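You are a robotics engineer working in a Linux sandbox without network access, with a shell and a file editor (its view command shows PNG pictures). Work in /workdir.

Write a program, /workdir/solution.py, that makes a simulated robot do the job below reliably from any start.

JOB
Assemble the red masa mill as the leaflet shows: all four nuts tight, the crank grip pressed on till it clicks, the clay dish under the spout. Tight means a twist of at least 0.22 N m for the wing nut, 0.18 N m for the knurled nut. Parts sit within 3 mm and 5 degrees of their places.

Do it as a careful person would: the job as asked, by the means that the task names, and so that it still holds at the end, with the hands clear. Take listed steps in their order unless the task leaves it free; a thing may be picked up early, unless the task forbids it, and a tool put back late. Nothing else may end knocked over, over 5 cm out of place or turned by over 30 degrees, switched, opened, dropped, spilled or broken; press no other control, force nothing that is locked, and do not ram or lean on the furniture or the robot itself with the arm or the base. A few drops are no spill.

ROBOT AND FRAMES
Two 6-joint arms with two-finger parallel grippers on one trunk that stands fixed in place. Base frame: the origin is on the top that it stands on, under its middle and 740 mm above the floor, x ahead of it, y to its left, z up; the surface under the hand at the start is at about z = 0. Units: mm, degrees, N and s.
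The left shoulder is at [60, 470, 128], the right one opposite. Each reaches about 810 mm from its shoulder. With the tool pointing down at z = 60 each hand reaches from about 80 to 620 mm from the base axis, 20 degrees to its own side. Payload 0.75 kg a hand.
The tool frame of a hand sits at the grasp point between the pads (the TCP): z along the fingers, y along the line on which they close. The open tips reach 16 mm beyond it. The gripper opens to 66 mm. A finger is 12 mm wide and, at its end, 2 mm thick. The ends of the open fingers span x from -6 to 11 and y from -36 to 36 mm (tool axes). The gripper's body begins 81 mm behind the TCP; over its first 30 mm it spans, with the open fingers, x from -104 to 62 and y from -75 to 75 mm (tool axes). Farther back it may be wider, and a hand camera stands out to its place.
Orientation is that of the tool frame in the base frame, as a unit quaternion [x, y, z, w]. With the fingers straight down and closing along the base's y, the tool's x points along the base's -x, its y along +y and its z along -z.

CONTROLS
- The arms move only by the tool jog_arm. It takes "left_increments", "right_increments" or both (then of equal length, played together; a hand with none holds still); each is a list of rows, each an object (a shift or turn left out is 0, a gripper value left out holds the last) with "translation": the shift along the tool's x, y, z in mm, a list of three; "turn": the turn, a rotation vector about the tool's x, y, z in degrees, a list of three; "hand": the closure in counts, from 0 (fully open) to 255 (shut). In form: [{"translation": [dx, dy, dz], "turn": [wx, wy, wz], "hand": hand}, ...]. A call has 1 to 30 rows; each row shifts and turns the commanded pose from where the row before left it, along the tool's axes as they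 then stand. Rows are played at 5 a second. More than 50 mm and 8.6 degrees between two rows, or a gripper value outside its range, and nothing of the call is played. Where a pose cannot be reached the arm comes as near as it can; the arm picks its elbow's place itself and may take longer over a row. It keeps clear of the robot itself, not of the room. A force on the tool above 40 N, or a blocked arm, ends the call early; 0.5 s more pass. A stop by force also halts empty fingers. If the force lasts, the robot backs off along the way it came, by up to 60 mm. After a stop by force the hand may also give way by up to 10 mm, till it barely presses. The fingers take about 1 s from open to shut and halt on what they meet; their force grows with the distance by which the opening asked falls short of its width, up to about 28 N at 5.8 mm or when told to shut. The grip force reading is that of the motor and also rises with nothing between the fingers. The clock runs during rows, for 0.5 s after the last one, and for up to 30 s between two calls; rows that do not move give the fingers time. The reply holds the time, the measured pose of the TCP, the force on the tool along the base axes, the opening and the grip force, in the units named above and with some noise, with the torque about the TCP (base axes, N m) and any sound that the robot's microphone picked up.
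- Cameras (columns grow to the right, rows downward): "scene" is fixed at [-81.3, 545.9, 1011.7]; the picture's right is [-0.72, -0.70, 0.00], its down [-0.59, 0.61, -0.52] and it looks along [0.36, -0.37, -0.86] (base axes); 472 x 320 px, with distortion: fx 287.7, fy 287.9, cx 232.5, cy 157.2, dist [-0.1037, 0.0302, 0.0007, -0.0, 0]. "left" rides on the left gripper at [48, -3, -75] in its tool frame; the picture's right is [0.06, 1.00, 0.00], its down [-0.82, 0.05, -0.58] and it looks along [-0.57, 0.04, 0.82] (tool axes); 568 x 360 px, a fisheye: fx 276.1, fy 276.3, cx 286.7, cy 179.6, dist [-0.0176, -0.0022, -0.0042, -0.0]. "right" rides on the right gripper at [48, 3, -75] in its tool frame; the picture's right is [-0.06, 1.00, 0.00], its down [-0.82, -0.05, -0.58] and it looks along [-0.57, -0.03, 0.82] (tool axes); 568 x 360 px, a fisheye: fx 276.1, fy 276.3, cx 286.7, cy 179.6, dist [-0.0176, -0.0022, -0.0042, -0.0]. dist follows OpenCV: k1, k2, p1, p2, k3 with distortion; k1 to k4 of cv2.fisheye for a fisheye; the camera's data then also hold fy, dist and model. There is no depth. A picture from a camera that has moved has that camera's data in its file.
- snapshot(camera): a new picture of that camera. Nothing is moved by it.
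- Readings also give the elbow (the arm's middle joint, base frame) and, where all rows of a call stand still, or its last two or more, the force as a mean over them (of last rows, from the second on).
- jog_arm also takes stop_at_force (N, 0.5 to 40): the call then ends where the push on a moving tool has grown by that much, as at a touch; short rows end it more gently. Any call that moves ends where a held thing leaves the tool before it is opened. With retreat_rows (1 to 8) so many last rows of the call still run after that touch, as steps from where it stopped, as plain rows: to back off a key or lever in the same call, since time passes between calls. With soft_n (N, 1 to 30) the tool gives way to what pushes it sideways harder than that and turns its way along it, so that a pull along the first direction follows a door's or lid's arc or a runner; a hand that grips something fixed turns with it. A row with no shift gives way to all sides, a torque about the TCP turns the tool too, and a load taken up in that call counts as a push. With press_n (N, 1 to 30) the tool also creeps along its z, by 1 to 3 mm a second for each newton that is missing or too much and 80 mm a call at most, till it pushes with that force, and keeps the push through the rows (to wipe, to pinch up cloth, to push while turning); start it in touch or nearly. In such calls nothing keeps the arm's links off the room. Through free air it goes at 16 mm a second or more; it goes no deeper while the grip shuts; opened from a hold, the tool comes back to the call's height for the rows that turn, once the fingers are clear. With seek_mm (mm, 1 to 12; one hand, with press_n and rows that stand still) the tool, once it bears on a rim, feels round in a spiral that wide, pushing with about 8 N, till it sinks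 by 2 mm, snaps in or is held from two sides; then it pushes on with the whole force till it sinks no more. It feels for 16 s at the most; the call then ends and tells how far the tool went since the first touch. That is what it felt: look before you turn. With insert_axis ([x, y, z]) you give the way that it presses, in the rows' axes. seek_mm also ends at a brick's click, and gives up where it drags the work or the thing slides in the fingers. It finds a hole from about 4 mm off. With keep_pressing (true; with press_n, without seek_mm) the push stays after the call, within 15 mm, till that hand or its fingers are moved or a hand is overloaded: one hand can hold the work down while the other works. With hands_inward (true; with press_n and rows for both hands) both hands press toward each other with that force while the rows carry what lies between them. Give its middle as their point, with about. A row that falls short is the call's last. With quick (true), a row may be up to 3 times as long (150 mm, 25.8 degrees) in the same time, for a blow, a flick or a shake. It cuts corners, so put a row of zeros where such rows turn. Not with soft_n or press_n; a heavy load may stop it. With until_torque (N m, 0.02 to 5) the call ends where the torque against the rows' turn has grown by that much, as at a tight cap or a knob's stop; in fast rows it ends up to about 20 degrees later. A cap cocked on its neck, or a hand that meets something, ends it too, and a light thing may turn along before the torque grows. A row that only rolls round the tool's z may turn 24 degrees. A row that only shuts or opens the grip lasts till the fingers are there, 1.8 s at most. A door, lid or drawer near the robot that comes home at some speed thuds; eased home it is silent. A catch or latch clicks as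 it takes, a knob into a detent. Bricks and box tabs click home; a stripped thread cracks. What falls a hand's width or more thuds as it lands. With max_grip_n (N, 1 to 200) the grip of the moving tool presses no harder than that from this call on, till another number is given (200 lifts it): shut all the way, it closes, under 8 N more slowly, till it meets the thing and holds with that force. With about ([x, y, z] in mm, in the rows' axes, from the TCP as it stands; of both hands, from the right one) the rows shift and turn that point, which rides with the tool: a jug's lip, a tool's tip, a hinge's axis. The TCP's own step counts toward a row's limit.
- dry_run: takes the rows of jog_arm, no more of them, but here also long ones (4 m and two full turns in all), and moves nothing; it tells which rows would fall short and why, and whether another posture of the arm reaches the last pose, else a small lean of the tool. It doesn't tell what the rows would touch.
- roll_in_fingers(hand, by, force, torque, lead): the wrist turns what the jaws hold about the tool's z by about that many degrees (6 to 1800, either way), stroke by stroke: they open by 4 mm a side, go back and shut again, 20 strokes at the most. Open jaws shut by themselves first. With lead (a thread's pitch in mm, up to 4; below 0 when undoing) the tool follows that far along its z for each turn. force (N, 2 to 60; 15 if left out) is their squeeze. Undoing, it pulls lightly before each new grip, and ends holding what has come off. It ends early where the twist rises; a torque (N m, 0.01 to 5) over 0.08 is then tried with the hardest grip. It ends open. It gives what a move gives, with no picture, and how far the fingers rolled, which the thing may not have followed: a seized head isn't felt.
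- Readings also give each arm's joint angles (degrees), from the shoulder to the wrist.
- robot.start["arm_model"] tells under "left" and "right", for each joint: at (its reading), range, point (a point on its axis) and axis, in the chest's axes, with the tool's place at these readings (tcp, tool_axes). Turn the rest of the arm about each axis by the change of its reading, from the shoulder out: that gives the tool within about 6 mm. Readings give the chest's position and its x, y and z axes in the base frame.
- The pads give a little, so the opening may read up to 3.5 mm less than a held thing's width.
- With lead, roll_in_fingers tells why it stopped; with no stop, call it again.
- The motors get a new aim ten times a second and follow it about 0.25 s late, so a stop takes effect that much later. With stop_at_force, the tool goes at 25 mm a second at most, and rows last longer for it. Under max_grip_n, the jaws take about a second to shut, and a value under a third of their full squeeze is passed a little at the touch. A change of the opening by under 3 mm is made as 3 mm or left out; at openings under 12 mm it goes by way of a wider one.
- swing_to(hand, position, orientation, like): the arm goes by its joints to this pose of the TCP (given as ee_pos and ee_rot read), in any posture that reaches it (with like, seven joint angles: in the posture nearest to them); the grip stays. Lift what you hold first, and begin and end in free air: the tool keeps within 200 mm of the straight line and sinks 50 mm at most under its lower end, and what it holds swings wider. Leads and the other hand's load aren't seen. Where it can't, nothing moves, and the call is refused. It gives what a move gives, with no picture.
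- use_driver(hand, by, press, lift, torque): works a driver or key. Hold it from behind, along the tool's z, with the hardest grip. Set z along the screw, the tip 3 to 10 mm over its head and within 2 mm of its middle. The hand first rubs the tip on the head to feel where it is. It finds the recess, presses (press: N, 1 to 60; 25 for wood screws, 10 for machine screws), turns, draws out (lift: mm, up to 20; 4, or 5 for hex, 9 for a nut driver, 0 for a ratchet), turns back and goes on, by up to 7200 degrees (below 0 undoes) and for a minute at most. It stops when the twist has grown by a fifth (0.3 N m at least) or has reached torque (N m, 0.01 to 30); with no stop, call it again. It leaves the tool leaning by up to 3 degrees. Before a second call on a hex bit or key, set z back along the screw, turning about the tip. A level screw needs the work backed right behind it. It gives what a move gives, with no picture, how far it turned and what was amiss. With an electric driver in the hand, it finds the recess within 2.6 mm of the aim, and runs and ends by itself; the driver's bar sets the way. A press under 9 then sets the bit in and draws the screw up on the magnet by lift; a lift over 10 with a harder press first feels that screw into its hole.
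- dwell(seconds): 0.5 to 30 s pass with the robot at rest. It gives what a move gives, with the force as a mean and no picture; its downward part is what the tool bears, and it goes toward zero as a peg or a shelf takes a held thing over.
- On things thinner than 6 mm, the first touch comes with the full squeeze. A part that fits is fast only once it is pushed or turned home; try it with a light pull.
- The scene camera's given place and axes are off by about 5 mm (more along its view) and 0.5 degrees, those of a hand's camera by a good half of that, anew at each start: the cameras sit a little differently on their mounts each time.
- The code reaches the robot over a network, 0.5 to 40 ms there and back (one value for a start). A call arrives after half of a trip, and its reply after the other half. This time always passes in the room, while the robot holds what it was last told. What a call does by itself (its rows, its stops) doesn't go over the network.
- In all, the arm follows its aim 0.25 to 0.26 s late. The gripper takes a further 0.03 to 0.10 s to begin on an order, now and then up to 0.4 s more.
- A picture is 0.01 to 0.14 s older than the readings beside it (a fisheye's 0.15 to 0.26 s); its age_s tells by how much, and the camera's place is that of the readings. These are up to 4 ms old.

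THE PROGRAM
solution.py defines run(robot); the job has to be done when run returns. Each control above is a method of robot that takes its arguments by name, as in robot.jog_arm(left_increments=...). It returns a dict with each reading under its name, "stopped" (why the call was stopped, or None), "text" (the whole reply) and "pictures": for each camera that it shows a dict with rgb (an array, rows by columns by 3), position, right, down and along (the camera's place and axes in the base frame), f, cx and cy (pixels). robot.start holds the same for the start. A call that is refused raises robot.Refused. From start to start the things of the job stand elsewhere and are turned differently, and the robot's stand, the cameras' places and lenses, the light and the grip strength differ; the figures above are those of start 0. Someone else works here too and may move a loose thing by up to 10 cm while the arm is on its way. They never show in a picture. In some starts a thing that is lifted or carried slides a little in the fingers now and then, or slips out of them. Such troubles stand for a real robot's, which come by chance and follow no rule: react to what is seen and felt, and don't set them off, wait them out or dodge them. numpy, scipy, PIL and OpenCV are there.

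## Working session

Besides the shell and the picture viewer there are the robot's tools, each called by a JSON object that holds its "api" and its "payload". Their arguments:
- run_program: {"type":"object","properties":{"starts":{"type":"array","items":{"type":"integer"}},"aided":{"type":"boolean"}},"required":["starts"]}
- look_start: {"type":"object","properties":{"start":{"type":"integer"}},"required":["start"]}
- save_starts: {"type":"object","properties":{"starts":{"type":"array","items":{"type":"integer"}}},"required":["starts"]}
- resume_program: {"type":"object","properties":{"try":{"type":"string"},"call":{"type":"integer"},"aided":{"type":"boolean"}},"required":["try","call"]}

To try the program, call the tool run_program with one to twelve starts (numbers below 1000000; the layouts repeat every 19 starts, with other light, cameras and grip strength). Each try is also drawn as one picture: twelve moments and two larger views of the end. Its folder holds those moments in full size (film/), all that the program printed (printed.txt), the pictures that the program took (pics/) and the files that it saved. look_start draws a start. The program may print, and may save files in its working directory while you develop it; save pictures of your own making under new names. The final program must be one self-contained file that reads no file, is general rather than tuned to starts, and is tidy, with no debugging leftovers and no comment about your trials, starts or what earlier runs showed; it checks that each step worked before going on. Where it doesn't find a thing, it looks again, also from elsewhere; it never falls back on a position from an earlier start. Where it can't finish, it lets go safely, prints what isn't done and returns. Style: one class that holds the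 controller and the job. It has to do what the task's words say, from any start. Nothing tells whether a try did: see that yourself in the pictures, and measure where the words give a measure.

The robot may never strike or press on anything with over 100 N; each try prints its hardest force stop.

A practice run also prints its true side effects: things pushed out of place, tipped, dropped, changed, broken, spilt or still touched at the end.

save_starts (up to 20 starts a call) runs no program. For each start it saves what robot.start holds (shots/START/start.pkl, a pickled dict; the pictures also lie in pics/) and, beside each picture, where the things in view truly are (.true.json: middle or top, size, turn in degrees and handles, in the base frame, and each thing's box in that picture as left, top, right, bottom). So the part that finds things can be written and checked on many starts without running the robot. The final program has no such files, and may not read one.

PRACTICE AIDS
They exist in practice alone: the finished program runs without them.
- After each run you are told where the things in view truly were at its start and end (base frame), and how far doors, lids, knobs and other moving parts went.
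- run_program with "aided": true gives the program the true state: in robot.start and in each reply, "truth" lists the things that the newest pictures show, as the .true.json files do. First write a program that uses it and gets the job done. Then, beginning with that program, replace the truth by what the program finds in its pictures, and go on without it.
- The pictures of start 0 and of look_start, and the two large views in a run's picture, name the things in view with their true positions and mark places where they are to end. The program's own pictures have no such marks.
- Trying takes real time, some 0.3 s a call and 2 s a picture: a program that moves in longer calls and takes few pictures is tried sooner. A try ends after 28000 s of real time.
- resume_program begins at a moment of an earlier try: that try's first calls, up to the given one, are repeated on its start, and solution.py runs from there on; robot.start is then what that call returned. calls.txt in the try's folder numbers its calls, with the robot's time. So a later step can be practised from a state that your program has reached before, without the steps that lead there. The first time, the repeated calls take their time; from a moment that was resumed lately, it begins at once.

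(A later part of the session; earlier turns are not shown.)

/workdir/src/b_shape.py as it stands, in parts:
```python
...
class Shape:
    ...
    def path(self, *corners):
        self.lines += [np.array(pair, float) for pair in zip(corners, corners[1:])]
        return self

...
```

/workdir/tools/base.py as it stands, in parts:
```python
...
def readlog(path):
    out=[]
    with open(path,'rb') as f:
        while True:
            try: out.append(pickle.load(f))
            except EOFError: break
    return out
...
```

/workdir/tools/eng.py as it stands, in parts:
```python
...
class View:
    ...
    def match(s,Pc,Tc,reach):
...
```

```bash
cd /workdir; python3 - <<'E'
import sys; sys.path.insert(0,'/workdir/tools')
from base import *
np.set_printoptions(precision=2,suppress=True,linewidth=200)
import collections,re
for run in ('006_start4','004_start4','005_start4'):
    L=readlog(f'/workdir/runs/{run}/log.pkl'); base=set(L[0][2].keys())
    for i,(n,kw,r,dt) in enumerate(L):
        if n!='jog_arm': continue
        ex={k:v for k,v in r.items() if k not in base and 'joints allow' not in k and 'mean' not in k and k!='truth'}
        lines=[l for l in r['text'].split('\n') if not re.match(r'(left|right|time_s|chest)',l)]
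        if ex or lines: print(run,i,ex if not lines else '',lines)
E
```

```text
006_start4 1  ['head pan, tilt: [8.7, 57.5]']
006_start4 2  ['head pan, tilt: [8.7, 57.5]']
006_start4 4  ['head pan, tilt: [8.7, 57.5]']
006_start4 6  ['head pan, tilt: [8.7, 57.5]']
006_start4 8  ['head pan, tilt: [8.7, 57.5]']
006_start4 10  ['head pan, tilt: [8.7, 57.5]']
006_start4 12  ['head pan, tilt: [8.7, 57.5]']
006_start4 16  ['head pan, tilt: [8.7, 57.5]']
006_start4 18  ['head pan, tilt: [8.7, 57.5]']
006_start4 20  ['head pan, tilt: [8.7, 57.5]']
006_start4 22  ['head pan, tilt: [8.7, 57.5]']
006_start4 24  ['head pan, tilt: [8.7, 57.5]']
006_start4 26  ['head pan, tilt: [8.7, 57.5]']
006_start4 30  ['head pan, tilt: [8.7, 57.5]']
006_start4 32  ['head pan, tilt: [8.7, 57.5]']
006_start4 34  ['head pan, tilt: [8.7, 57.5]']
006_start4 36  ['head pan, tilt: [8.7, 57.5]']
006_start4 38  ['head pan, tilt: [8.7, 57.5]']
006_start4 40  ['head pan, tilt: [8.7, 57.5]']
006_start4 44  ['head pan, tilt: [8.7, 57.5]']
006_start4 46  ['head pan, tilt: [8.7, 57.5]']
006_start4 48  ['head pan, tilt: [8.7, 57.5]']
006_start4 50  ['head pan, tilt: [8.7, 57.5]']
006_start4 52  ['head pan, tilt: [8.7, 57.5]']
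006_start4 54  ['head pan, tilt: [8.7, 57.5]']
006_start4 58  ['head pan, tilt: [8.7, 57.5]']
006_start4 60  ['head pan, tilt: [8.7, 57.5]']
006_start4 62  ['head pan, tilt: [8.7, 57.5]']
006_start4 63  ['head pan, tilt: [8.7, 57.5]']
006_start4 65  ['head pan, tilt: [8.7, 57.5]']
006_start4 66  ['head pan, tilt: [8.7, 57.5]']
006_start4 67  ['head pan, tilt: [8.7, 57.5]']
006_start4 68  ['head pan, tilt: [8.7, 57.5]']
006_start4 69  ['head pan, tilt: [8.7, 57.5]']
006_start4 70  ['head pan, tilt: [8.7, 57.5]']
006_start4 71  ['head pan, tilt: [8.7, 57.5]']
006_start4 72  ['head pan, tilt: [8.7, 57.5]']
006_start4 73  ['head pan, tilt: [8.7, 57.5]']
006_start4 74  ['head pan, tilt: [8.7, 57.5]']
006_start4 75  ['head pan, tilt: [8.7, 57.5]']
006_start4 76  ['head pan, tilt: [8.7, 57.5]']
006_start4 77  ['head pan, tilt: [8.7, 57.5]']
006_start4 78  ['head pan, tilt: [8.7, 57.5]']
006_start4 79  ['head pan, tilt: [8.7, 57.5]']
006_start4 80  ['head pan, tilt: [8.7, 57.5]']
006_start4 81  ['head pan, tilt: [8.7, 57.5]']
006_start4 82  ['head pan, tilt: [8.7, 57.5]']
006_start4 83  ['head pan, tilt: [8.7, 57.5]']
006_start4 84  ['head pan, tilt: [8.7, 57.5]']
006_start4 86  ['head pan, tilt: [8.7, 57.5]']
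006_start4 87  ['head pan, tilt: [8.7, 57.5]']
006_start4 88  ['head pan, tilt: [8.7, 57.5]']
006_start4 89  ['head pan, tilt: [8.7, 57.5]']
006_start4 90  ['head pan, tilt: [8.7, 57.5]']
006_start4 91  ['head pan, tilt: [8.7, 57.5]']
006_start4 92  ['head pan, tilt: [8.7, 57.5]']
006_start4 93  ['head pan, tilt: [8.7, 57.5]']
006_start4 94  ['head pan, tilt: [8.7, 57.5]']
006_start4 95  ['head pan, tilt: [8.7, 57.5]']
006_start4 96  ['head pan, tilt: [8.7, 57.5]']
006_start4 97  ['head pan, tilt: [8.7, 57.5]']
006_start4 98  ['head pan, tilt: [8.7, 57.5]']
006_start4 99  ['head pan, tilt: [8.7, 57.5]']
006_start4 100  ['head pan, tilt: [8.7, 57.5]']
006_start4 101  ['head pan, tilt: [8.7, 57.5]']
006_start4 102  ['head pan, tilt: [8.7, 57.5]']
006_start4 103  ['head pan, tilt: [8.7, 57.5]']
006_start4 104  ['head pan, tilt: [8.7, 57.5]']
006_start4 105  ['head pan, tilt: [8.7, 57.5]']
006_start4 107  ['head pan, tilt: [8.7, 57.5]']
006_start4 108  ['head pan, tilt: [8.7, 57.5]']
006_start4 109  ['head pan, tilt: [8.7, 57.5]']
006_start4 110  ['head pan, tilt: [8.7, 57.5]']
006_start4 111  ['head pan, tilt: [8.7, 57.5]']
006_start4 112  ['head pan, tilt: [8.7, 57.5]']
006_start4 113  ['head pan, tilt: [8.7, 57.5]']
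006_start4 114  ['head pan, tilt: [8.7, 57.5]']
006_start4 115  ['head pan, tilt: [8.7, 57.5]']
006_start4 116  ['head pan, tilt: [8.7, 57.5]']
006_start4 117  ['head pan, tilt: [8.7, 57.5]']
006_start4 118  ['head pan, tilt: [8.7, 57.5]']
006_start4 119  ['head pan, tilt: [8.7, 57.5]']
006_start4 120  ['head pan, tilt: [8.7, 57.5]']
006_start4 121  ['head pan, tilt: [8.7, 57.5]']
006_start4 122  ['head pan, tilt: [8.7, 57.5]']
006_start4 123  ['head pan, tilt: [8.7, 57.5]']
006_start4 124  ['head pan, tilt: [8.7, 57.5]']
006_start4 125  ['head pan, tilt: [8.7, 57.5]']
006_start4 126  ['head pan, tilt: [8.7, 57.5]']
006_start4 134  ['head pan, tilt: [8.7, 57.5]']
006_start4 136  ['head pan, tilt: [8.7, 57.5]']
006_start4 138  ['head pan, tilt: [8.7, 57.5]']
006_start4 140  ['head pan, tilt: [8.7, 57.5]']
006_start4 142  ['head pan, tilt: [8.7, 57.5]']
006_start4 144  ['head pan, tilt: [8.7, 57.5]']
006_start4 146  ['head pan, tilt: [8.7, 57.5]']
006_start4 148  ['head pan, tilt: [8.7, 57.5]']
006_start4 149  ['head pan, tilt: [8.7, 57.5]']
006_start4 151  ['head pan, tilt: [8.7, 57.5]']
006_start4 153  ['head pan, tilt: [8.7, 57.5]']
006_start4 155  ['head pan, tilt: [8.7, 57.5]']
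006_start4 157  ['head pan, tilt: [8.7, 57.5]']
006_start4 159  ['head pan, tilt: [8.7, 57.5]']
006_start4 163  ['head pan, tilt: [8.7, 57.5]']
006_start4 165  ['head pan, tilt: [8.7, 57.5]']
006_start4 167  ['head pan, tilt: [8.7, 57.5]']
006_start4 169  ['head pan, tilt: [8.7, 57.5]']
006_start4 171  ['head pan, tilt: [8.7, 57.5]']
006_start4 173  ['head pan, tilt: [8.7, 57.5]']
006_start4 177  ['head pan, tilt: [8.7, 57.5]']
006_start4 179  ['head pan, tilt: [8.7, 57.5]']
006_start4 181  ['head pan, tilt: [8.7, 57.5]']
006_start4 183  ['head pan, tilt: [8.7, 57.5]']
006_start4 185  ['head pan, tilt: [8.7, 57.5]']
006_start4 187  ['head pan, tilt: [8.7, 57.5]']
004_start4 1  ['head pan, tilt: [8.7, 57.5]']
004_start4 2  ['head pan, tilt: [8.7, 57.5]']
004_start4 3  ['head pan, tilt: [8.7, 57.5]']
004_start4 5  ['head pan, tilt: [8.7, 57.5]']
004_start4 7  ['head pan, tilt: [8.7, 57.5]']
004_start4 10  ['head pan, tilt: [8.7, 57.5]']
004_start4 12  ['head pan, tilt: [8.7, 57.5]']
004_start4 13  ['head pan, tilt: [8.7, 57.5]']
004_start4 14  ['head pan, tilt: [8.7, 57.5]']
004_start4 15  ['head pan, tilt: [8.7, 57.5]']
004_start4 17  ['head pan, tilt: [8.7, 57.5]']
004_start4 19  ['head pan, tilt: [8.7, 57.5]']
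004_start4 21  ['head pan, tilt: [8.7, 57.5]']
004_start4 23  ['head pan, tilt: [8.7, 57.5]']
004_start4 25  ['head pan, tilt: [8.7, 57.5]']
004_start4 27  ['head pan, tilt: [8.7, 57.5]']
004_start4 29  ['head pan, tilt: [8.7, 57.5]']
004_start4 31  ['head pan, tilt: [8.7, 57.5]']
004_start4 33  ['head pan, tilt: [8.7, 57.5]']
004_start4 34  ['head pan, tilt: [8.7, 57.5]']
004_start4 36  ['head pan, tilt: [8.7, 57.5]']
004_start4 38  ['head pan, tilt: [8.7, 57.5]']
004_start4 40  ['head pan, tilt: [8.7, 57.5]']
004_start4 42  ['head pan, tilt: [8.7, 57.5]']
004_start4 44  ['head pan, tilt: [8.7, 57.5]']
004_start4 46  ['head pan, tilt: [8.7, 57.5]']
004_start4 48  ['head pan, tilt: [8.7, 57.5]']
004_start4 50  ['head pan, tilt: [8.7, 57.5]']
004_start4 52  ['head pan, tilt: [8.7, 57.5]']
005_start4 1  ['head pan, tilt: [8.7, 57.5]']
005_start4 2  ['head pan, tilt: [8.7, 57.5]']
005_start4 4  ['head pan, tilt: [8.7, 57.5]']
005_start4 6  ['head pan, tilt: [8.7, 57.5]']
005_start4 8  ['head pan, tilt: [8.7, 57.5]']
005_start4 10  ['head pan, tilt: [8.7, 57.5]']
005_start4 12  ['head pan, tilt: [8.7, 57.5]']
005_start4 14  ['head pan, tilt: [8.7, 57.5]']
005_start4 16  ['head pan, tilt: [8.7, 57.5]']
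005_start4 18  ['the right wrist leant on something, up to 38 N', 'head pan, tilt: [8.7, 57.5]', 'hardest press of base, trunk or arm so far: 37 N', 'stops so far: 1', 'stopped in row 8 (right hand): the arm was blocked; the commanded pose is now the measured one']
005_start4 20  ['the right wrist leant on something, up to 20 N', 'head pan, tilt: [8.7, 57.5]', 'hardest press of base, trunk or arm so far: 37 N', 'stops so far: 1']
005_start4 22  ['head pan, tilt: [8.7, 57.5]', 'hardest press of base, trunk or arm so far: 37 N', 'stops so far: 1']
005_start4 23  ['head pan, tilt: [8.7, 57.5]', 'hardest press of base, trunk or arm so far: 37 N', 'stops so far: 1']
005_start4 25  ['head pan, tilt: [8.7, 57.5]', 'hardest press of base, trunk or arm so far: 37 N', 'stops so far: 1']
005_start4 27  ['head pan, tilt: [8.7, 57.5]', 'hardest press of base, trunk or arm so far: 37 N', 'stops so far: 1']
005_start4 29  ['head pan, tilt: [8.7, 57.5]', 'hardest press of base, trunk or arm so far: 37 N', 'stops so far: 1']
005_start4 31  ['head pan, tilt: [8.7, 57.5]', 'hardest press of base, trunk or arm so far: 37 N', 'stops so far: 1']
005_start4 33  ['head pan, tilt: [8.7, 57.5]', 'hardest press of base, trunk or arm so far: 37 N', 'stops so far: 1']
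005_start4 35  ['head pan, tilt: [8.7, 57.5]', 'hardest press of base, trunk or arm so far: 37 N', 'stops so far: 1']
005_start4 37  ['head pan, tilt: [8.7, 57.5]', 'hardest press of base, trunk or arm so far: 37 N', 'stops so far: 1']
005_start4 39  ['head pan, tilt: [8.7, 57.5]', 'hardest press of base, trunk or arm so far: 37 N', 'stops so far: 1']
005_start4 41  ['head pan, tilt: [8.7, 57.5]', 'hardest press of base, trunk or arm so far: 37 N', 'stops so far: 1']
005_start4 42  ['head pan, tilt: [8.7, 57.5]', 'hardest press of base, trunk or arm so far: 37 N', 'stops so far: 1']
005_start4 44  ['head pan, tilt: [8.7, 57.5]', 'hardest press of base, trunk or arm so far: 37 N', 'stops so far: 1']
005_start4 46  ['head pan, tilt: [8.7, 57.5]', 'hardest press of base, trunk or arm so far: 37 N', 'stops so far: 1']
005_start4 48  ['head pan, tilt: [8.7, 57.5]', 'hardest press of base, trunk or arm so far: 37 N', 'stops so far: 1']
005_start4 49  ['head pan, tilt: [8.7, 57.5]', 'hardest press of base, trunk or arm so far: 37 N', 'stops so far: 1']
005_start4 50  ['head pan, tilt: [8.7, 57.5]', 'hardest press of base, trunk or arm so far: 37 N', 'stops so far: 1']
005_start4 51  ['head pan, tilt: [8.7, 57.5]', 'hardest press of base, trunk or arm so far: 37 N', 'stops so far: 1']
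005_start4 53  ['head pan, tilt: [8.7, 57.5]', 'hardest press of base, trunk or arm so far: 37 N', 'stops so far: 1']
005_start4 55  ['head pan, tilt: [8.7, 57.5]', 'hardest press of base, trunk or arm so far: 37 N', 'stops so far: 1']
005_start4 56  ['head pan, tilt: [8.7, 57.5]', 'hardest press of base, trunk or arm so far: 37 N', 'stops so far: 1']
005_start4 57  ['head pan, tilt: [8.7, 57.5]', 'hardest press of base, trunk or arm so far: 37 N', 'stops so far: 1']
005_start4 59  ['head pan, tilt: [8.7, 57.5]', 'hardest press of base, trunk or arm so far: 37 N', 'stops so far: 1']
005_start4 61  ['head pan, tilt: [8.7, 57.5]', 'hardest press of base, trunk or arm so far: 37 N', 'stops so far: 1']
005_start4 63  ['head pan, tilt: [8.7, 57.5]', 'hardest press of base, trunk or arm so far: 37 N', 'stops so far: 1']
005_start4 65  ['head pan, tilt: [8.7, 57.5]', 'hardest press of base, trunk or arm so far: 37 N', 'stops so far: 1']
005_start4 67  ['head pan, tilt: [8.7, 57.5]', 'hardest press of base, trunk or arm so far: 37 N', 'stops so far: 1']
005_start4 69  ['head pan, tilt: [8.7, 57.5]', 'hardest press of base, trunk or arm so far: 37 N', 'stops so far: 1']
005_start4 70  ['head pan, tilt: [8.7, 57.5]', 'hardest press of base, trunk or arm so far: 37 N', 'stops so far: 1']
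005_start4 72  ['head pan, tilt: [8.7, 57.5]', 'hardest press of base, trunk or arm so far: 37 N', 'stops so far: 1']
005_start4 74  ['head pan, tilt: [8.7, 57.5]', 'hardest press of base, trunk or arm so far: 37 N', 'stops so far: 1']
005_start4 76  ['head pan, tilt: [8.7, 57.5]', 'hardest press of base, trunk or arm so far: 37 N', 'stops so far: 1']
005_start4 78  ['head pan, tilt: [8.7, 57.5]', 'hardest press of base, trunk or arm so far: 37 N', 'stops so far: 1']
005_start4 80  ['head pan, tilt: [8.7, 57.5]', 'hardest press of base, trunk or arm so far: 37 N', 'stops so far: 1']
005_start4 81  ['head pan, tilt: [8.7, 57.5]', 'hardest press of base, trunk or arm so far: 37 N', 'stops so far: 1']
005_start4 82  ['head pan, tilt: [8.7, 57.5]', 'hardest press of base, trunk or arm so far: 37 N', 'stops so far: 1']
005_start4 84  ['head pan, tilt: [8.7, 57.5]', 'hardest press of base, trunk or arm so far: 37 N', 'stops so far: 1']
005_start4 86  ['head pan, tilt: [8.7, 57.5]', 'hardest press of base, trunk or arm so far: 37 N', 'stops so far: 2, the hardest at 46 N', 'stopped in row 4 (left hand): the force on the tool passed its limit at 46 N (the readings are from after the stop); the commanded pose is now the measured one']
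005_start4 88  ['head pan, tilt: [8.7, 57.5]', 'hardest press of base, trunk or arm so far: 37 N', 'stops so far: 2, the hardest at 46 N']
005_start4 89  ['head pan, tilt: [8.7, 57.5]', 'hardest press of base, trunk or arm so far: 37 N', 'stops so far: 2, the hardest at 46 N']
005_start4 91  ['head pan, tilt: [8.7, 57.5]', 'hardest press of base, trunk or arm so far: 37 N', 'stops so far: 2, the hardest at 46 N']
005_start4 93  ['head pan, tilt: [8.7, 57.5]', 'hardest press of base, trunk or arm so far: 37 N', 'stops so far: 2, the hardest at 46 N']
005_start4 95  ['head pan, tilt: [8.7, 57.5]', 'hardest press of base, trunk or arm so far: 37 N', 'stops so far: 2, the hardest at 46 N']
005_start4 97  ['head pan, tilt: [8.7, 57.5]', 'hardest press of base, trunk or arm so far: 37 N', 'stops so far: 2, the hardest at 46 N']
005_start4 99  ['head pan, tilt: [8.7, 57.5]', 'hardest press of base, trunk or arm so far: 37 N', 'stops so far: 2, the hardest at 46 N']
005_start4 101  ['head pan, tilt: [8.7, 57.5]', 'hardest press of base, trunk or arm so far: 37 N', 'stops so far: 2, the hardest at 46 N']
005_start4 103  ['head pan, tilt: [8.7, 57.5]', 'hardest press of base, trunk or arm so far: 37 N', 'stops so far: 2, the hardest at 46 N']
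005_start4 104  ['head pan, tilt: [8.7, 57.5]', 'hardest press of base, trunk or arm so far: 37 N', 'stops so far: 2, the hardest at 46 N']
```

```bash
cd /workdir && ls -R src tools | head -50 && cat src/a_math.py && cat src/b_shape.py
```

```text
src:
a_math.py
b_shape.py

tools:
__pycache__
base.py
crop.py
eng.py
fit_mill.py
geo.py
init_mill.py
mont.py
up.py

tools/__pycache__:
base.cpython-313.pyc
import itertools

import cv2
import numpy as np
from scipy import ndimage
from scipy.spatial.transform import Rotation

# ----------------------------------------------------------------------------------------------
# Poses: 4 x 4 matrices in millimetres. A twist is a shift (mm) and a rotation vector (rad).
# ----------------------------------------------------------------------------------------------

UP = np.array([0.0, 0.0, 1.0])
DEG = np.pi / 180


def rotation(vector):
    return cv2.Rodrigues(np.asarray(vector, float))[0]


def rotation_vector(matrix):
    return Rotation.from_matrix(matrix[:3, :3]).as_rotvec()


def pose(position=(0, 0, 0), axes=None):
    out = np.eye(4)
    out[:3, 3] = position
    if axes is not None:
        out[:3, :3] = axes
    return out


def upright(x, y, z=0.0, yaw=0.0):
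    return pose((x, y, z), rotation(UP * yaw * DEG))


def inverse(p):
    return pose(-p[:3, :3].T @ p[:3, 3], p[:3, :3].T)


def carry(p, points):
    return np.asarray(points, float) @ p[:3, :3].T + p[:3, 3]


def shifted(p, shift):
    return pose(p[:3, 3] + shift, p[:3, :3])


def from_twist(twist):
    return pose(twist[:3], rotation(twist[3:]))


def to_twist(p):
    return np.r_[p[:3, 3], rotation_vector(p)]


def adjoint(p):
    """Takes a twist from the frame p to its parent."""
    out = np.zeros((6, 6))
    out[:3, :3] = out[3:, 3:] = p[:3, :3]
    out[:3, 3:] = np.cross(p[:3, 3], p[:3, :3].T).T
    return out


def spread(*sigmas):
    """Covariance of a twist from three spreads in mm and three in degrees."""
    return np.diag(np.r_[sigmas[:3], np.multiply(sigmas[3:], DEG)] ** 2)


def unit(vectors):
    vectors = np.asarray(vectors, float)
    return vectors / (np.linalg.norm(vectors, axis=-1, keepdims=True) + 1e-12)


def wrap(angle, period=360.0):
    return (angle + period / 2) % period - period / 2


def yaw_of(p):
    return np.degrees(np.arctan2(p[1, 0] - p[0, 1], p[0, 0] + p[1, 1]))


def tilt_of(p):
    return np.degrees(np.arccos(np.clip(p[2, 2], -1, 1)))


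def heading(vector):
    return np.degrees(np.arctan2(vector[1], vector[0]))


def direction(angle):
    return np.array([np.cos(angle * DEG), np.sin(angle * DEG), 0.0])


def tool_axes(azimuth, lean):
    """Axes of a tool that leans from straight down so that its tips point towards the azimuth."""
    return rotation(UP * azimuth * DEG) @ rotation((0, -lean * DEG, 0)) @ np.diag([-1.0, 1.0, -1.0])


def between(a, b, share):
    turn = rotation_vector(inverse(a) @ b)
    return pose(a[:3, 3] + share * (b[:3, 3] - a[:3, 3]), a[:3, :3] @ rotation(share * turn))


# ----------------------------------------------------------------------------------------------
# Shapes: what a part looks like from a given eye, and what it hides.
# ----------------------------------------------------------------------------------------------

class Shape:
    """Turned surfaces about upright axes and boxes, with the edges that show in a picture."""

    def __init__(self):
        self.cones, self.boxes, self.rings, self.lines, self.flanks = [], [], [], [], []

    def turned(self, profile, at=(0, 0), rings=None, flanks=None):
        """A surface turned from (radius, height) corners; rings and flanks pick those that show."""
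        for i, (a, b) in enumerate(zip(profile, profile[1:])):
            self.cones.append((*at, *a, *b))
            if a[1] != b[1] and (flanks is None or i in flanks):
                self.flanks.append((*at, *a, *b))
        self.rings += [(*at, *c) for i, c in enumerate(profile) if c[0] > 0 and (rings is None or i in rings)]
        return self

    def box(self, low, high, frame=None, edges='xyz'):
        frame = np.eye(4) if frame is None else frame
        self.boxes.append((inverse(frame), np.array(low, float), np.array(high, float)))
        for axis in ('xyz'.index(name) for name in edges):
            for corner in itertools.product(*zip(low, high)):
                if corner[axis] == low[axis]:
                    end = np.array(corner, float)
                    end[axis] = high[axis]
                    self.lines.append(carry(frame, [corner, end]))
        return self

    def path(self, *corners):
        self.lines += [np.array(pair, float) for pair in zip(corners, corners[1:])]
        return self

    def square(self, side, z):
        h = side / 2
        return self.path((h, h, z), (-h, h, z), (-h, -h, z), (h, -h, z), (h, h, z))

    def outline(self, eye, step):
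        """Points on the edges as seen from the eye, about a step apart, and their tangents."""
        points, tangents, lines = [], [], list(self.lines)
        for x, y, r, z in self.rings:
            count = max(12, int(2 * np.pi * r / step))
            a = np.arange(count) * 2 * np.pi / count
            points.append(np.c_[x + r * np.cos(a), y + r * np.sin(a), np.full(count, z)])
            tangents.append(np.c_[-np.sin(a), np.cos(a), np.zeros(count)])
        for x, y, r0, z0, r1, z1 in self.flanks:
            away = np.hypot(eye[0] - x, eye[1] - y)
            at_eye = r0 + (r1 - r0) * (eye[2] - z0) / (z1 - z0)
            if away > abs(at_eye):
                for side in (1, -1):
                    a = np.arctan2(eye[1] - y, eye[0] - x) + side * np.arccos(at_eye / away)
                    lines.append(np.array([(x + r * np.cos(a), y + r * np.sin(a), z) for r, z in ((r0, z0), (r1, z1))]))
        for a, b in lines:
            count = max(1, int(np.linalg.norm(b - a) / step))
            points.append(a + np.outer((np.arange(count) + 0.5) / count, b - a))
            tangents.append(np.tile(unit(b - a), (count, 1)))
        return np.vstack(points), np.vstack(tangents)

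    def depth(self, origins, ways, near=0.0):
        """How far each ray goes before it meets the shape (infinite where it passes by)."""
        origins, ways = np.broadcast_arrays(np.asarray(origins, np.float32), np.asarray(ways, np.float32))
        best = np.full(len(ways), np.inf, np.float32)
        with np.errstate(all='ignore'):
            for x, y, r0, z0, r1, z1 in self.cones:
                ox, oy, oz = origins[:, 0] - x, origins[:, 1] - y, origins[:, 2]
                dx, dy, dz = ways.T
                if z0 == z1:
                    t = (z0 - oz) / dz
                    r = np.hypot(ox + t * dx, oy + t * dy)
                    best = np.where((t > near) & (t < best) & (r >= min(r0, r1)) & (r <= max(r0, r1)), t, best)
                    continue
                slope = (r1 - r0) / (z1 - z0)
                r = r0 + slope * (oz - z0)
                a = dx * dx + dy * dy - (slope * dz) ** 2
                b = ox * dx + oy * dy - r * slope * dz
                root = np.sqrt(b * b - a * (ox * ox + oy * oy - r * r))
                for t in ((-b - root) / a, (-b + root) / a):
                    z = oz + t * dz
                    best = np.where((t > near) & (t < best) & (z >= min(z0, z1)) & (z <= max(z0, z1)), t, best)
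            for frame, low, high in self.boxes:
                o, d = carry(frame, origins), ways @ frame[:3, :3].T
                a, b = (low - o) / d, (high - o) / d
                enter, leave = np.minimum(a, b).max(1), np.maximum(a, b).min(1)
                t = np.maximum(enter, near)
                best = np.where((leave > t) & (t < best), t, best)
        return best

    def hides(self, points, eye, near=1.0):
        ways = eye - points
        return self.depth(points, unit(ways), near) < np.linalg.norm(ways, axis=1)
```

```bash
cd /workdir && cat tools/eng.py && cat tools/base.py && cat tools/fit_mill.py && cat solution.py
```

```text
# development copy of the engine for shape calibration
exec(open('/workdir/src/a_math.py').read()); exec(open('/workdir/src/b_shape.py').read())
import json, pickle, glob
np.set_printoptions(precision=2,suppress=True,linewidth=200)
def loadpic(path):
    d=json.load(open(path.replace('.png','.json'))); d['rgb']=cv2.imread(path)[:,:,::-1].copy(); return d
class View:
    def __init__(s,pic):
        s.pic=pic; s.f=np.array([pic['f'],pic['fy']]); s.c=np.array([pic['cx'],pic['cy']]); s.k=np.array(pic['dist'])
        s.cam=pose(pic['position'],Rotation.from_matrix(np.array([pic['right'],pic['down'],pic['along']]).T).as_matrix())
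        im=cv2.GaussianBlur(pic['rgb'].astype(np.float32),(0,0),0.7); s.image=im
        s.gx=cv2.Scharr(im,-1,1,0)/32; s.gy=cv2.Scharr(im,-1,0,1)/32
        s.level=cv2.GaussianBlur(im.mean(2),(0,0),2)
        h,w=im.shape[:2]; s.open=np.zeros((h,w),np.uint8); cv2.circle(s.open,(int(s.c[0]),int(s.c[1])),280,1,-1)
        s.open[:2]=s.open[-2:]=0; s.open[:,:2]=s.open[:,-2:]=0
    def rough_fingers(s):
        cv2.fillPoly(s.open,[np.array([(210,118),(212,160),(150,360),(0,360),(0,150),(90,160)]),np.array([(368,120),(366,165),(425,360),(568,360),(568,175),(480,175)])],0); return s
    def project(s,P):
        r=np.hypot(P[:,0],P[:,1])+1e-9; t=np.arctan2(r,P[:,2]); k=s.k; t2=t*t
        return s.c+s.f*P[:,:2]*(t*(1+t2*(k[0]+t2*(k[1]+t2*(k[2]+t2*k[3]))))/r)[:,None]
    def rays(s,uv):
        m=(np.atleast_2d(uv)-s.c)/s.f; d=np.linalg.norm(m,axis=1)+1e-9; t=d.copy(); k=s.k
        for _ in range(8): t2=t*t; t=d/(1+t2*(k[0]+t2*(k[1]+t2*(k[2]+t2*k[3]))))
        return np.c_[m*(np.sin(t)/d)[:,None],np.cos(t)]
    def at(s,im,uv,mode=cv2.INTER_LINEAR):
        uv=uv.astype(np.float32)
        if uv.ndim==2: return cv2.remap(im,uv[:,None],None,mode)[:,0]
        return cv2.remap(im,uv,None,mode)
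    def samples(s,shape,rel,step,others=()):
        eye=inverse(rel)[:3,3]; P,T=shape.outline(eye,step); Pc=carry(rel,P); uv=s.project(Pc)
        ok=(s.at(s.open,uv,cv2.INTER_NEAREST)>0)&(Pc[:,2]>0); ok[ok]=~shape.hides(P[ok],eye)
        for sh,r2 in others:
            i=inverse(r2); ok[ok]=~sh.hides(carry(i,Pc[ok]),i[:3,3])
        return P,T,ok
    def match(s,Pc,Tc,reach):
        uv=s.project(Pc); t=unit(s.project(Pc+0.1*Tc)-uv); n=np.c_[-t[:,1],t[:,0]]
        off=np.arange(-reach,reach+.01,0.5); grid=uv[:,None]+off[None,:,None]*n[:,None]
        gx,gy=s.at(s.gx,grid,cv2.INTER_CUBIC),s.at(s.gy,grid,cv2.INTER_CUBIC)
        g=np.linalg.norm(gx*n[:,None,:1]+gy*n[:,None,1:],axis=2); gt=np.linalg.norm(gx*t[:,None,:1]+gy*t[:,None,1:],axis=2)
        peak=(g[:,1:-1]>=g[:,:-2])&(g[:,1:-1]>g[:,2:])
        st=np.maximum(g-gt,0)/(s.at(s.level,uv)[:,None]+20)*s.at(s.open,grid,cv2.INTER_NEAREST)
        st=st**2/(st**2+0.04**2)
        sc=peak*st[:,1:-1]*np.exp(-0.5*(off[1:-1]/(reach/2))**2); j=sc.argmax(1)+1; i=np.arange(len(uv))
        a,b,c=g[i,j-1],g[i,j],g[i,j+1]; d=off[j]+0.25*(a-c)/np.minimum(a-2*b+c,-1e-6)
        w=st[i,j]*peak[i,j-1]; d=np.where(w>0,d,0)
        G=np.stack([((s.project(Pc+0.05*e)-uv)*n).sum(1)/0.05 for e in np.eye(3)],1)
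        return uv,n,d,w,G
    def draw(s,items,box,size=700,gain=1.3):
        x,y,h=box; k=size/(2*h); M=np.array([[k,0,-(x-h)*k],[0,k,-(y-h)*k]])
        im=cv2.warpAffine(s.pic['rgb'][:,:,::-1].copy(),M,(size,size),flags=cv2.INTER_CUBIC); im=(255*(im/255.)**(1/gain)).astype(np.uint8)
        for uv,col in items:
            for p in (uv-[x-h,y-h])*k: cv2.circle(im,(int(round(p[0])),int(round(p[1]))),1,col,-1)
        return im
def sheet(ims,cols,dst):
    ims=list(ims)
    while len(ims)%cols: ims.append(ims[0]*0)
    cv2.imwrite(dst,np.vstack([np.hstack(ims[i:i+cols]) for i in range(0,len(ims),cols)]))
def shape_fit(make,params,free,views,rels,step,reaches,prior=None,psig=3.0,verbose=True):
    """joint fit of shape parameters and the pose in each view; prior(i,rel)->(J,r) on a twist in the camera frame"""
    params=dict(params); p0=dict(params); rels=[r.copy() for r in rels]; m=len(free); N=m+6*len(views)
    for reach in reaches:
        H=np.zeros((N,N)); b=np.zeros(N); stat=[]
        sh=make(**params); sh2=[make(**{**params,k:params[k]+1e-4}) for k in free]
        for i,v in enumerate(views):
            P,T,ok=v.samples(sh,rels[i],step); eye=inverse(rels[i])[:3,3]; R=rels[i][:3,:3]
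            Pc=carry(rels[i],P[ok]); uv,n,d,w,G=v.match(Pc,T[ok]@R.T,reach)
            Jm=np.zeros((len(d),N)); Jm[:,m+6*i:m+6*i+6]=np.c_[G,np.cross(Pc,G)]
            for k,s2 in enumerate(sh2):
                P2=s2.outline(eye,step)[0]
                if len(P2)==len(P): Jm[:,k]=(((P2-P)[ok]/1e-4)@R.T*G).sum(1)
            w=w/(1+(d/(reach/4))**2)**2/0.5**2/4; H+=Jm.T@(Jm*w[:,None]); b+=Jm.T@(w*d); stat.append(np.sqrt((w*d*d).sum()/w.sum()))
            if prior:
                Jp,r=prior(i,rels[i]); sl=slice(m+6*i,m+6*i+6); H[sl,sl]+=Jp.T@Jp; b[sl]+=Jp.T@r
        for k,name in enumerate(free): H[k,k]+=1/psig**2; b[k]+=(p0[name]-params[name])/psig**2
        H+=np.eye(N)*1e-4; dx=np.linalg.solve(H,b)
        for k,name in enumerate(free): params[name]+=dx[k]
        rels=[from_twist(dx[m+6*i:m+6*i+6])@r for i,r in enumerate(rels)]
    if verbose:
        C=np.linalg.inv(H); print(' '.join(f'{k}={params[k]:.2f}({np.sqrt(C[i,i]):.2f})' for i,k in enumerate(free))); print('rms',np.array(stat))
    return params,rels
def overlay(v,sh,rel,step,size=600,pad=1.15):
    P,T,ok=v.samples(sh,rel,step); uv=v.project(carry(rel,P[ok])); c=(uv.max(0)+uv.min(0))/2; h=(uv.max(0)-uv.min(0)).max()/2*pad
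    return v.draw([(uv,(255,255,0))],(c[0],c[1],h),size)
import numpy as np, time, pickle
from scipy.spatial.transform import Rotation as Rot
DOWN=np.diag([-1.,1,-1])
def rot(axis,deg): return Rot.from_euler(axis,deg,degrees=True).as_matrix()
def rv(v): return Rot.from_rotvec(v,degrees=True).as_matrix()
def logR(R): return Rot.from_matrix(R).as_rotvec(degrees=True)
class Logged:
    def __init__(s,robot):
        s._r=robot; s.start=robot.start; s.Refused=robot.Refused; s._f=open('log.pkl','wb'); s._t=time.time(); s.n=0
        s._dump('start',{},robot.start,0)
    def _dump(s,name,kw,r,dt):
        r=dict(r); r['pictures']={k:dict(v) for k,v in r.get('pictures',{}).items()}
        pickle.dump((name,kw,r,dt),s._f); s._f.flush()
    def __getattr__(s,name):
        def f(**kw):
            t=time.time(); r=getattr(s._r,name)(**kw); s.n+=1; s._dump(name,kw,r,time.time()-t); return r
        return f
def readlog(path):
    out=[]
    with open(path,'rb') as f:
        while True:
            try: out.append(pickle.load(f))
            except EOFError: break
    return out
J=[0,1,3,4,5,6]
class Kin:
    def __init__(s,start,h):
        m=start['arm_model'][h]; c=np.array([0,0,128.])
        s.q0=np.array(m['at'])[J]; s.pt=np.array(m['point'])[J]+c; s.ax=np.array(m['axis'])[J]; s.ax/=np.linalg.norm(s.ax,axis=1)[:,None]
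        s.p0=np.array(m['tcp'])+c; s.R0=Rot.from_matrix(np.array(m['tool_axes']).T).as_matrix(); s.lim=np.array(m['range'])[J]
    def fk(s,q,full=False):
        R=np.eye(3); t=np.zeros(3); P=[];A=[]
        for i in range(6):
            P.append(R@s.pt[i]+t); A.append(R@s.ax[i]); Ri=rv(s.ax[i]*(q[i]-s.q0[i]))
            t=t+R@(s.pt[i]-Ri@s.pt[i]); R=R@Ri
        p=R@s.p0+t; R=R@s.R0
        if full: return p,R,np.array(P),np.array(A)
        return p,R
    def ik(s,p,R,q):
        q=np.array(q,float)
        for _ in range(50):
            pc,Rc,P,A=s.fk(q,True); Jm=np.vstack([np.cross(A,pc-P).T*np.pi/180,A.T])
            e=np.r_[p-pc,logR(R@Rc.T)]
            if np.abs(e).max()<1e-4: break
            d=np.linalg.solve(Jm.T@Jm+1e-6*np.eye(6),Jm.T@e); q+=d*min(1,20/np.abs(d).max())
        return q
class Simple:
    def __init__(s,robot):
        s.robot=Logged(robot); s.r=robot.start; s.cmd={h:s.pose(h) for h in ('left','right')}
        s.kin={h:Kin(robot.start,h) for h in s.cmd}; s.rec=[]
    def pose(s,h): return np.array(s.r[h+'_ee_pos']), Rot.from_quat(s.r[h+'_ee_rot']).as_matrix()
    def q(s,h): return np.array(s.r[h+'_joint angles'])[J]
    def go(s,h,p,R,hand=None,step=30,still=0,**kw):
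        p0,R0=s.cmd[h]; p=np.array(p,float); w=logR(R0.T@R)
        n=int(max(1,np.ceil(np.linalg.norm(p-p0)/step),np.ceil(np.linalg.norm(w)/8)))
        rows=[]; Rc=R0
        for i in range(n):
            rows.append({'translation':list(Rc.T@(p-p0)/n),'turn':list(w/n)}); Rc=Rc@rv(w/n)
            if hand is not None: rows[-1]['hand']=hand
        rows+=[{'translation':[0,0,0]}]*still
        for i in range(0,len(rows),30):
            s.r=r=s.robot.jog_arm(**{h+'_increments':rows[i:i+30]},**kw)
            if r['stopped']: break
        s.cmd[h]=(p,R)
        if r['stopped']: print('STOP',h,p,r['stopped']); s.cmd[h]=s.pose(h)
        s.rec.append((h,p,R,s.pose(h),s.q(h),r[h+'_force'],r[h+'_wrist_torque'],r['stopped']))
        return r
    def snap(s,h): return s.robot.snapshot(camera=h)
    def save(s): pickle.dump(s.rec,open('rec.pkl','wb'))
def reach(s,h,p,R):
    w=np.array(p)-R[:,2]*199.8-np.array([60,470 if h=='left' else -470,128]); return np.linalg.norm(w)
def natural(h,p): return np.degrees(np.arctan2(p[1]-(470 if h=='left' else -470),p[0]-60))
def look(target,dist,az,tilt,d=(-0.3,0,0.954)):
    R=rot('z',az)@rot('y',-tilt)@DOWN
    return np.array(target)-R@(np.array([48,0,-75.])+np.array(d)*dist),R
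exec(open('/workdir/tools/eng.py').read())
def mill(ro,rl,ri,zr,zl,zh,rh,zu,rb,zb,zbl,rs,zt,Rs,xf,yf,zf,yp,rp,zps,rpp,zpt,xt,yt,zta,xs,ys,zs,rped,rpf,zpf):
    s=Shape()
    s.turned([(rh,zh-14),(rh,zh),(ri,zh),(ri,zr),(rl,zr),(rl,zl),(ro,zl),(ro,zu),(rped,zu),(rped,zf)],rings=(1,3,6,7),flanks=(6,))
    for a in (0,120,240):
        at=Rs*direction(a)[:2]
        s.turned([(0,zt),(rs,zt),(rs,zb)],at,rings=(1,)); s.turned([(0,zb),(rb,zb),(rb,zbl),(0,zbl)],at,rings=(1,))
    for y in (-1,1):
        s.turned([(0,zpt),(rpp,zpt),(rpp,zps),(rp,zps),(rp,zpf),(rpf,zpf),(rpf,zf)],(0,y*yp),rings=(1,3),flanks=(1,3))
        s.box((-xt,min(y*yf,y*yt),0),(xt,max(y*yf,y*yt),zta))
    s.box((-xf,-yf,0),(xf,yf,zf))
    s.box((-xs,-ys,zs-16),(-60,ys,zs+8),edges='')
    s.path((-xs,-ys,zs),(-72,-ys,zs+12)); s.path((-xs,ys,zs),(-72,ys,zs+12)); s.lines=s.lines[:-2]
    return s
par=dict(ro=73,rl=70,ri=58,zr=93,zl=95,zh=62.8,rh=11,zu=52,rb=13,zb=91.4,zbl=70,rs=3,zt=116.8,Rs=86,xf=49.2,yf=120,zf=10,yp=106.4,rp=8,zps=180,rpp=4,zpt=198,xt=11,yt=141,zta=6,xs=103,ys=30,zs=64,rped=40,rpf=13,zpf=18)
if __name__=='__main__':
    fs=[f'/workdir/runs/005_start4/pics/{n}_left.png' for n in (108,110,112,115,117,119,122,125)]+[f'/workdir/runs/004_start4/pics/{n}.png' for n in ('000_left','020_left','027_left','031_left','036_left','039_left','043_right','047_right','050_right','054_right','059_right','062_right')]
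    V=[View(loadpic(f)).rough_fingers() for f in fs]; M=upright(391.2,93.8,0,0.4); rels=[]
    sh=mill(**par)
    for f,v in zip(fs,V):
        cam=v.cam.copy()
        if 'left' in f: cam=pose(cam[:3,3]+[0,-1.4,-3.5],rotation(np.array([2.3,-2.9,-.6])*DEG)@cam[:3,:3])
        else: cam=pose(cam[:3,3]+[-1,7,1.4],rotation(np.array([-1.1,-.1,1.1])*DEG)@cam[:3,:3])
        rels.append(inverse(cam)@M)
    _,rels=shape_fit(mill,par,[],V,rels,2.5,[16,16,12,12,8,8,6,4])
    free='ro ri zr zl zh rh zu rb zb rs zt xf yf zf yp rp zps rpp zpt xt yt zta'.split()
    par,rels=shape_fit(mill,par,free,V,rels,2.5,[5,5,4,4,3,3,3,2.5,2.5])
    pickle.dump((fs,par,rels),open('/workdir/v/mill.pkl','wb'))
    sh=mill(**par); sheet([overlay(V[i],sh,rels[i],2.5,640,1.02) for i in (1,3,4,11,16,18)],3,'/workdir/v/a.png')
    for f,v,r in zip(fs,V,rels):
        cam=M@inverse(r); print(f[-13:],cam[:3,3]-v.cam[:3,3],rotation_vector(cam@inverse(v.cam))/DEG)
import sys; sys.path.insert(0,'/workdir/tools')
from base import *
def run(robot):
    s=Simple(robot); rng=np.random.default_rng(1)
    M=np.array([385,100,60.])
    def ok(h,p,R,q):
        if reach(s,h,p,R)>590: return None
        q2=s.kin[h].ik(p,R,q); pf,Rf=s.kin[h].fk(q2)
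        if np.linalg.norm(pf-p)>0.1 or (q2<s.kin[h].lim[:,0]+5).any() or (q2>s.kin[h].lim[:,1]-8).any() or abs(q2[4])<25: return None
        return q2
    def path_ok(h,p,R):
        p0,R0=s.cmd[h]; q=s.q(h); w=logR(R0.T@R)
        for t in np.linspace(0,1,12)[1:]:
            q=ok(h,p0+t*(p-p0),R0@rv(w*t),q)
            if q is None: return False
        return True
    s.go('right',[270,-300,300],DOWN)
    for h in ('left','right'):
        n=0
        while n<(26 if h=='left' else 18):
            az=rng.uniform(-130,50) if h=='left' else rng.uniform(-20,120)
            p,R=look(M+rng.normal(0,25,3),rng.uniform(230,380),az,rng.uniform(-12,35) if h=='left' else rng.uniform(-5,45),(-0.35,0,0.937))
            R=R@rot('x',rng.uniform(-10,10))
            if p[2]<235 or p[2]>380 or p[0]<170 or p[0]>470 or not path_ok(h,p,R): continue
            s.go(h,p,R,still=3); s.snap(h); n+=1
            if n%6==0: s.robot.dwell(seconds=3); s.snap(h)
        if h=='left':
            s.go(h,[300,200,240],rot('z',-30)@rot('y',-15)@DOWN)
            R=rot('z',-45)@rot('y',-10)@DOWN; p=np.array([360,130,235.]); s.go(h,p,R,still=3); s.snap(h)
            for ax in (2,0,1):
                for d in [-3]*5+[3]*10+[-3]*5:
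                    p=p.copy(); p[ax]+=d; s.go(h,p,R)
                s.snap(h)
            for i in range(6): s.r=s.robot.dwell(seconds=2); s.rec.append((h,p,R,s.pose(h),s.q(h),s.r[h+'_force'],s.r[h+'_wrist_torque'],'dwell'))
            for w in (0,60,120,180,220,255,0):
                s.go(h,p,R,hand=w,still=6); s.snap(h); print(w,s.r['left_width'])
            s.go(h,[280,330,300],DOWN)
    s.save()
```

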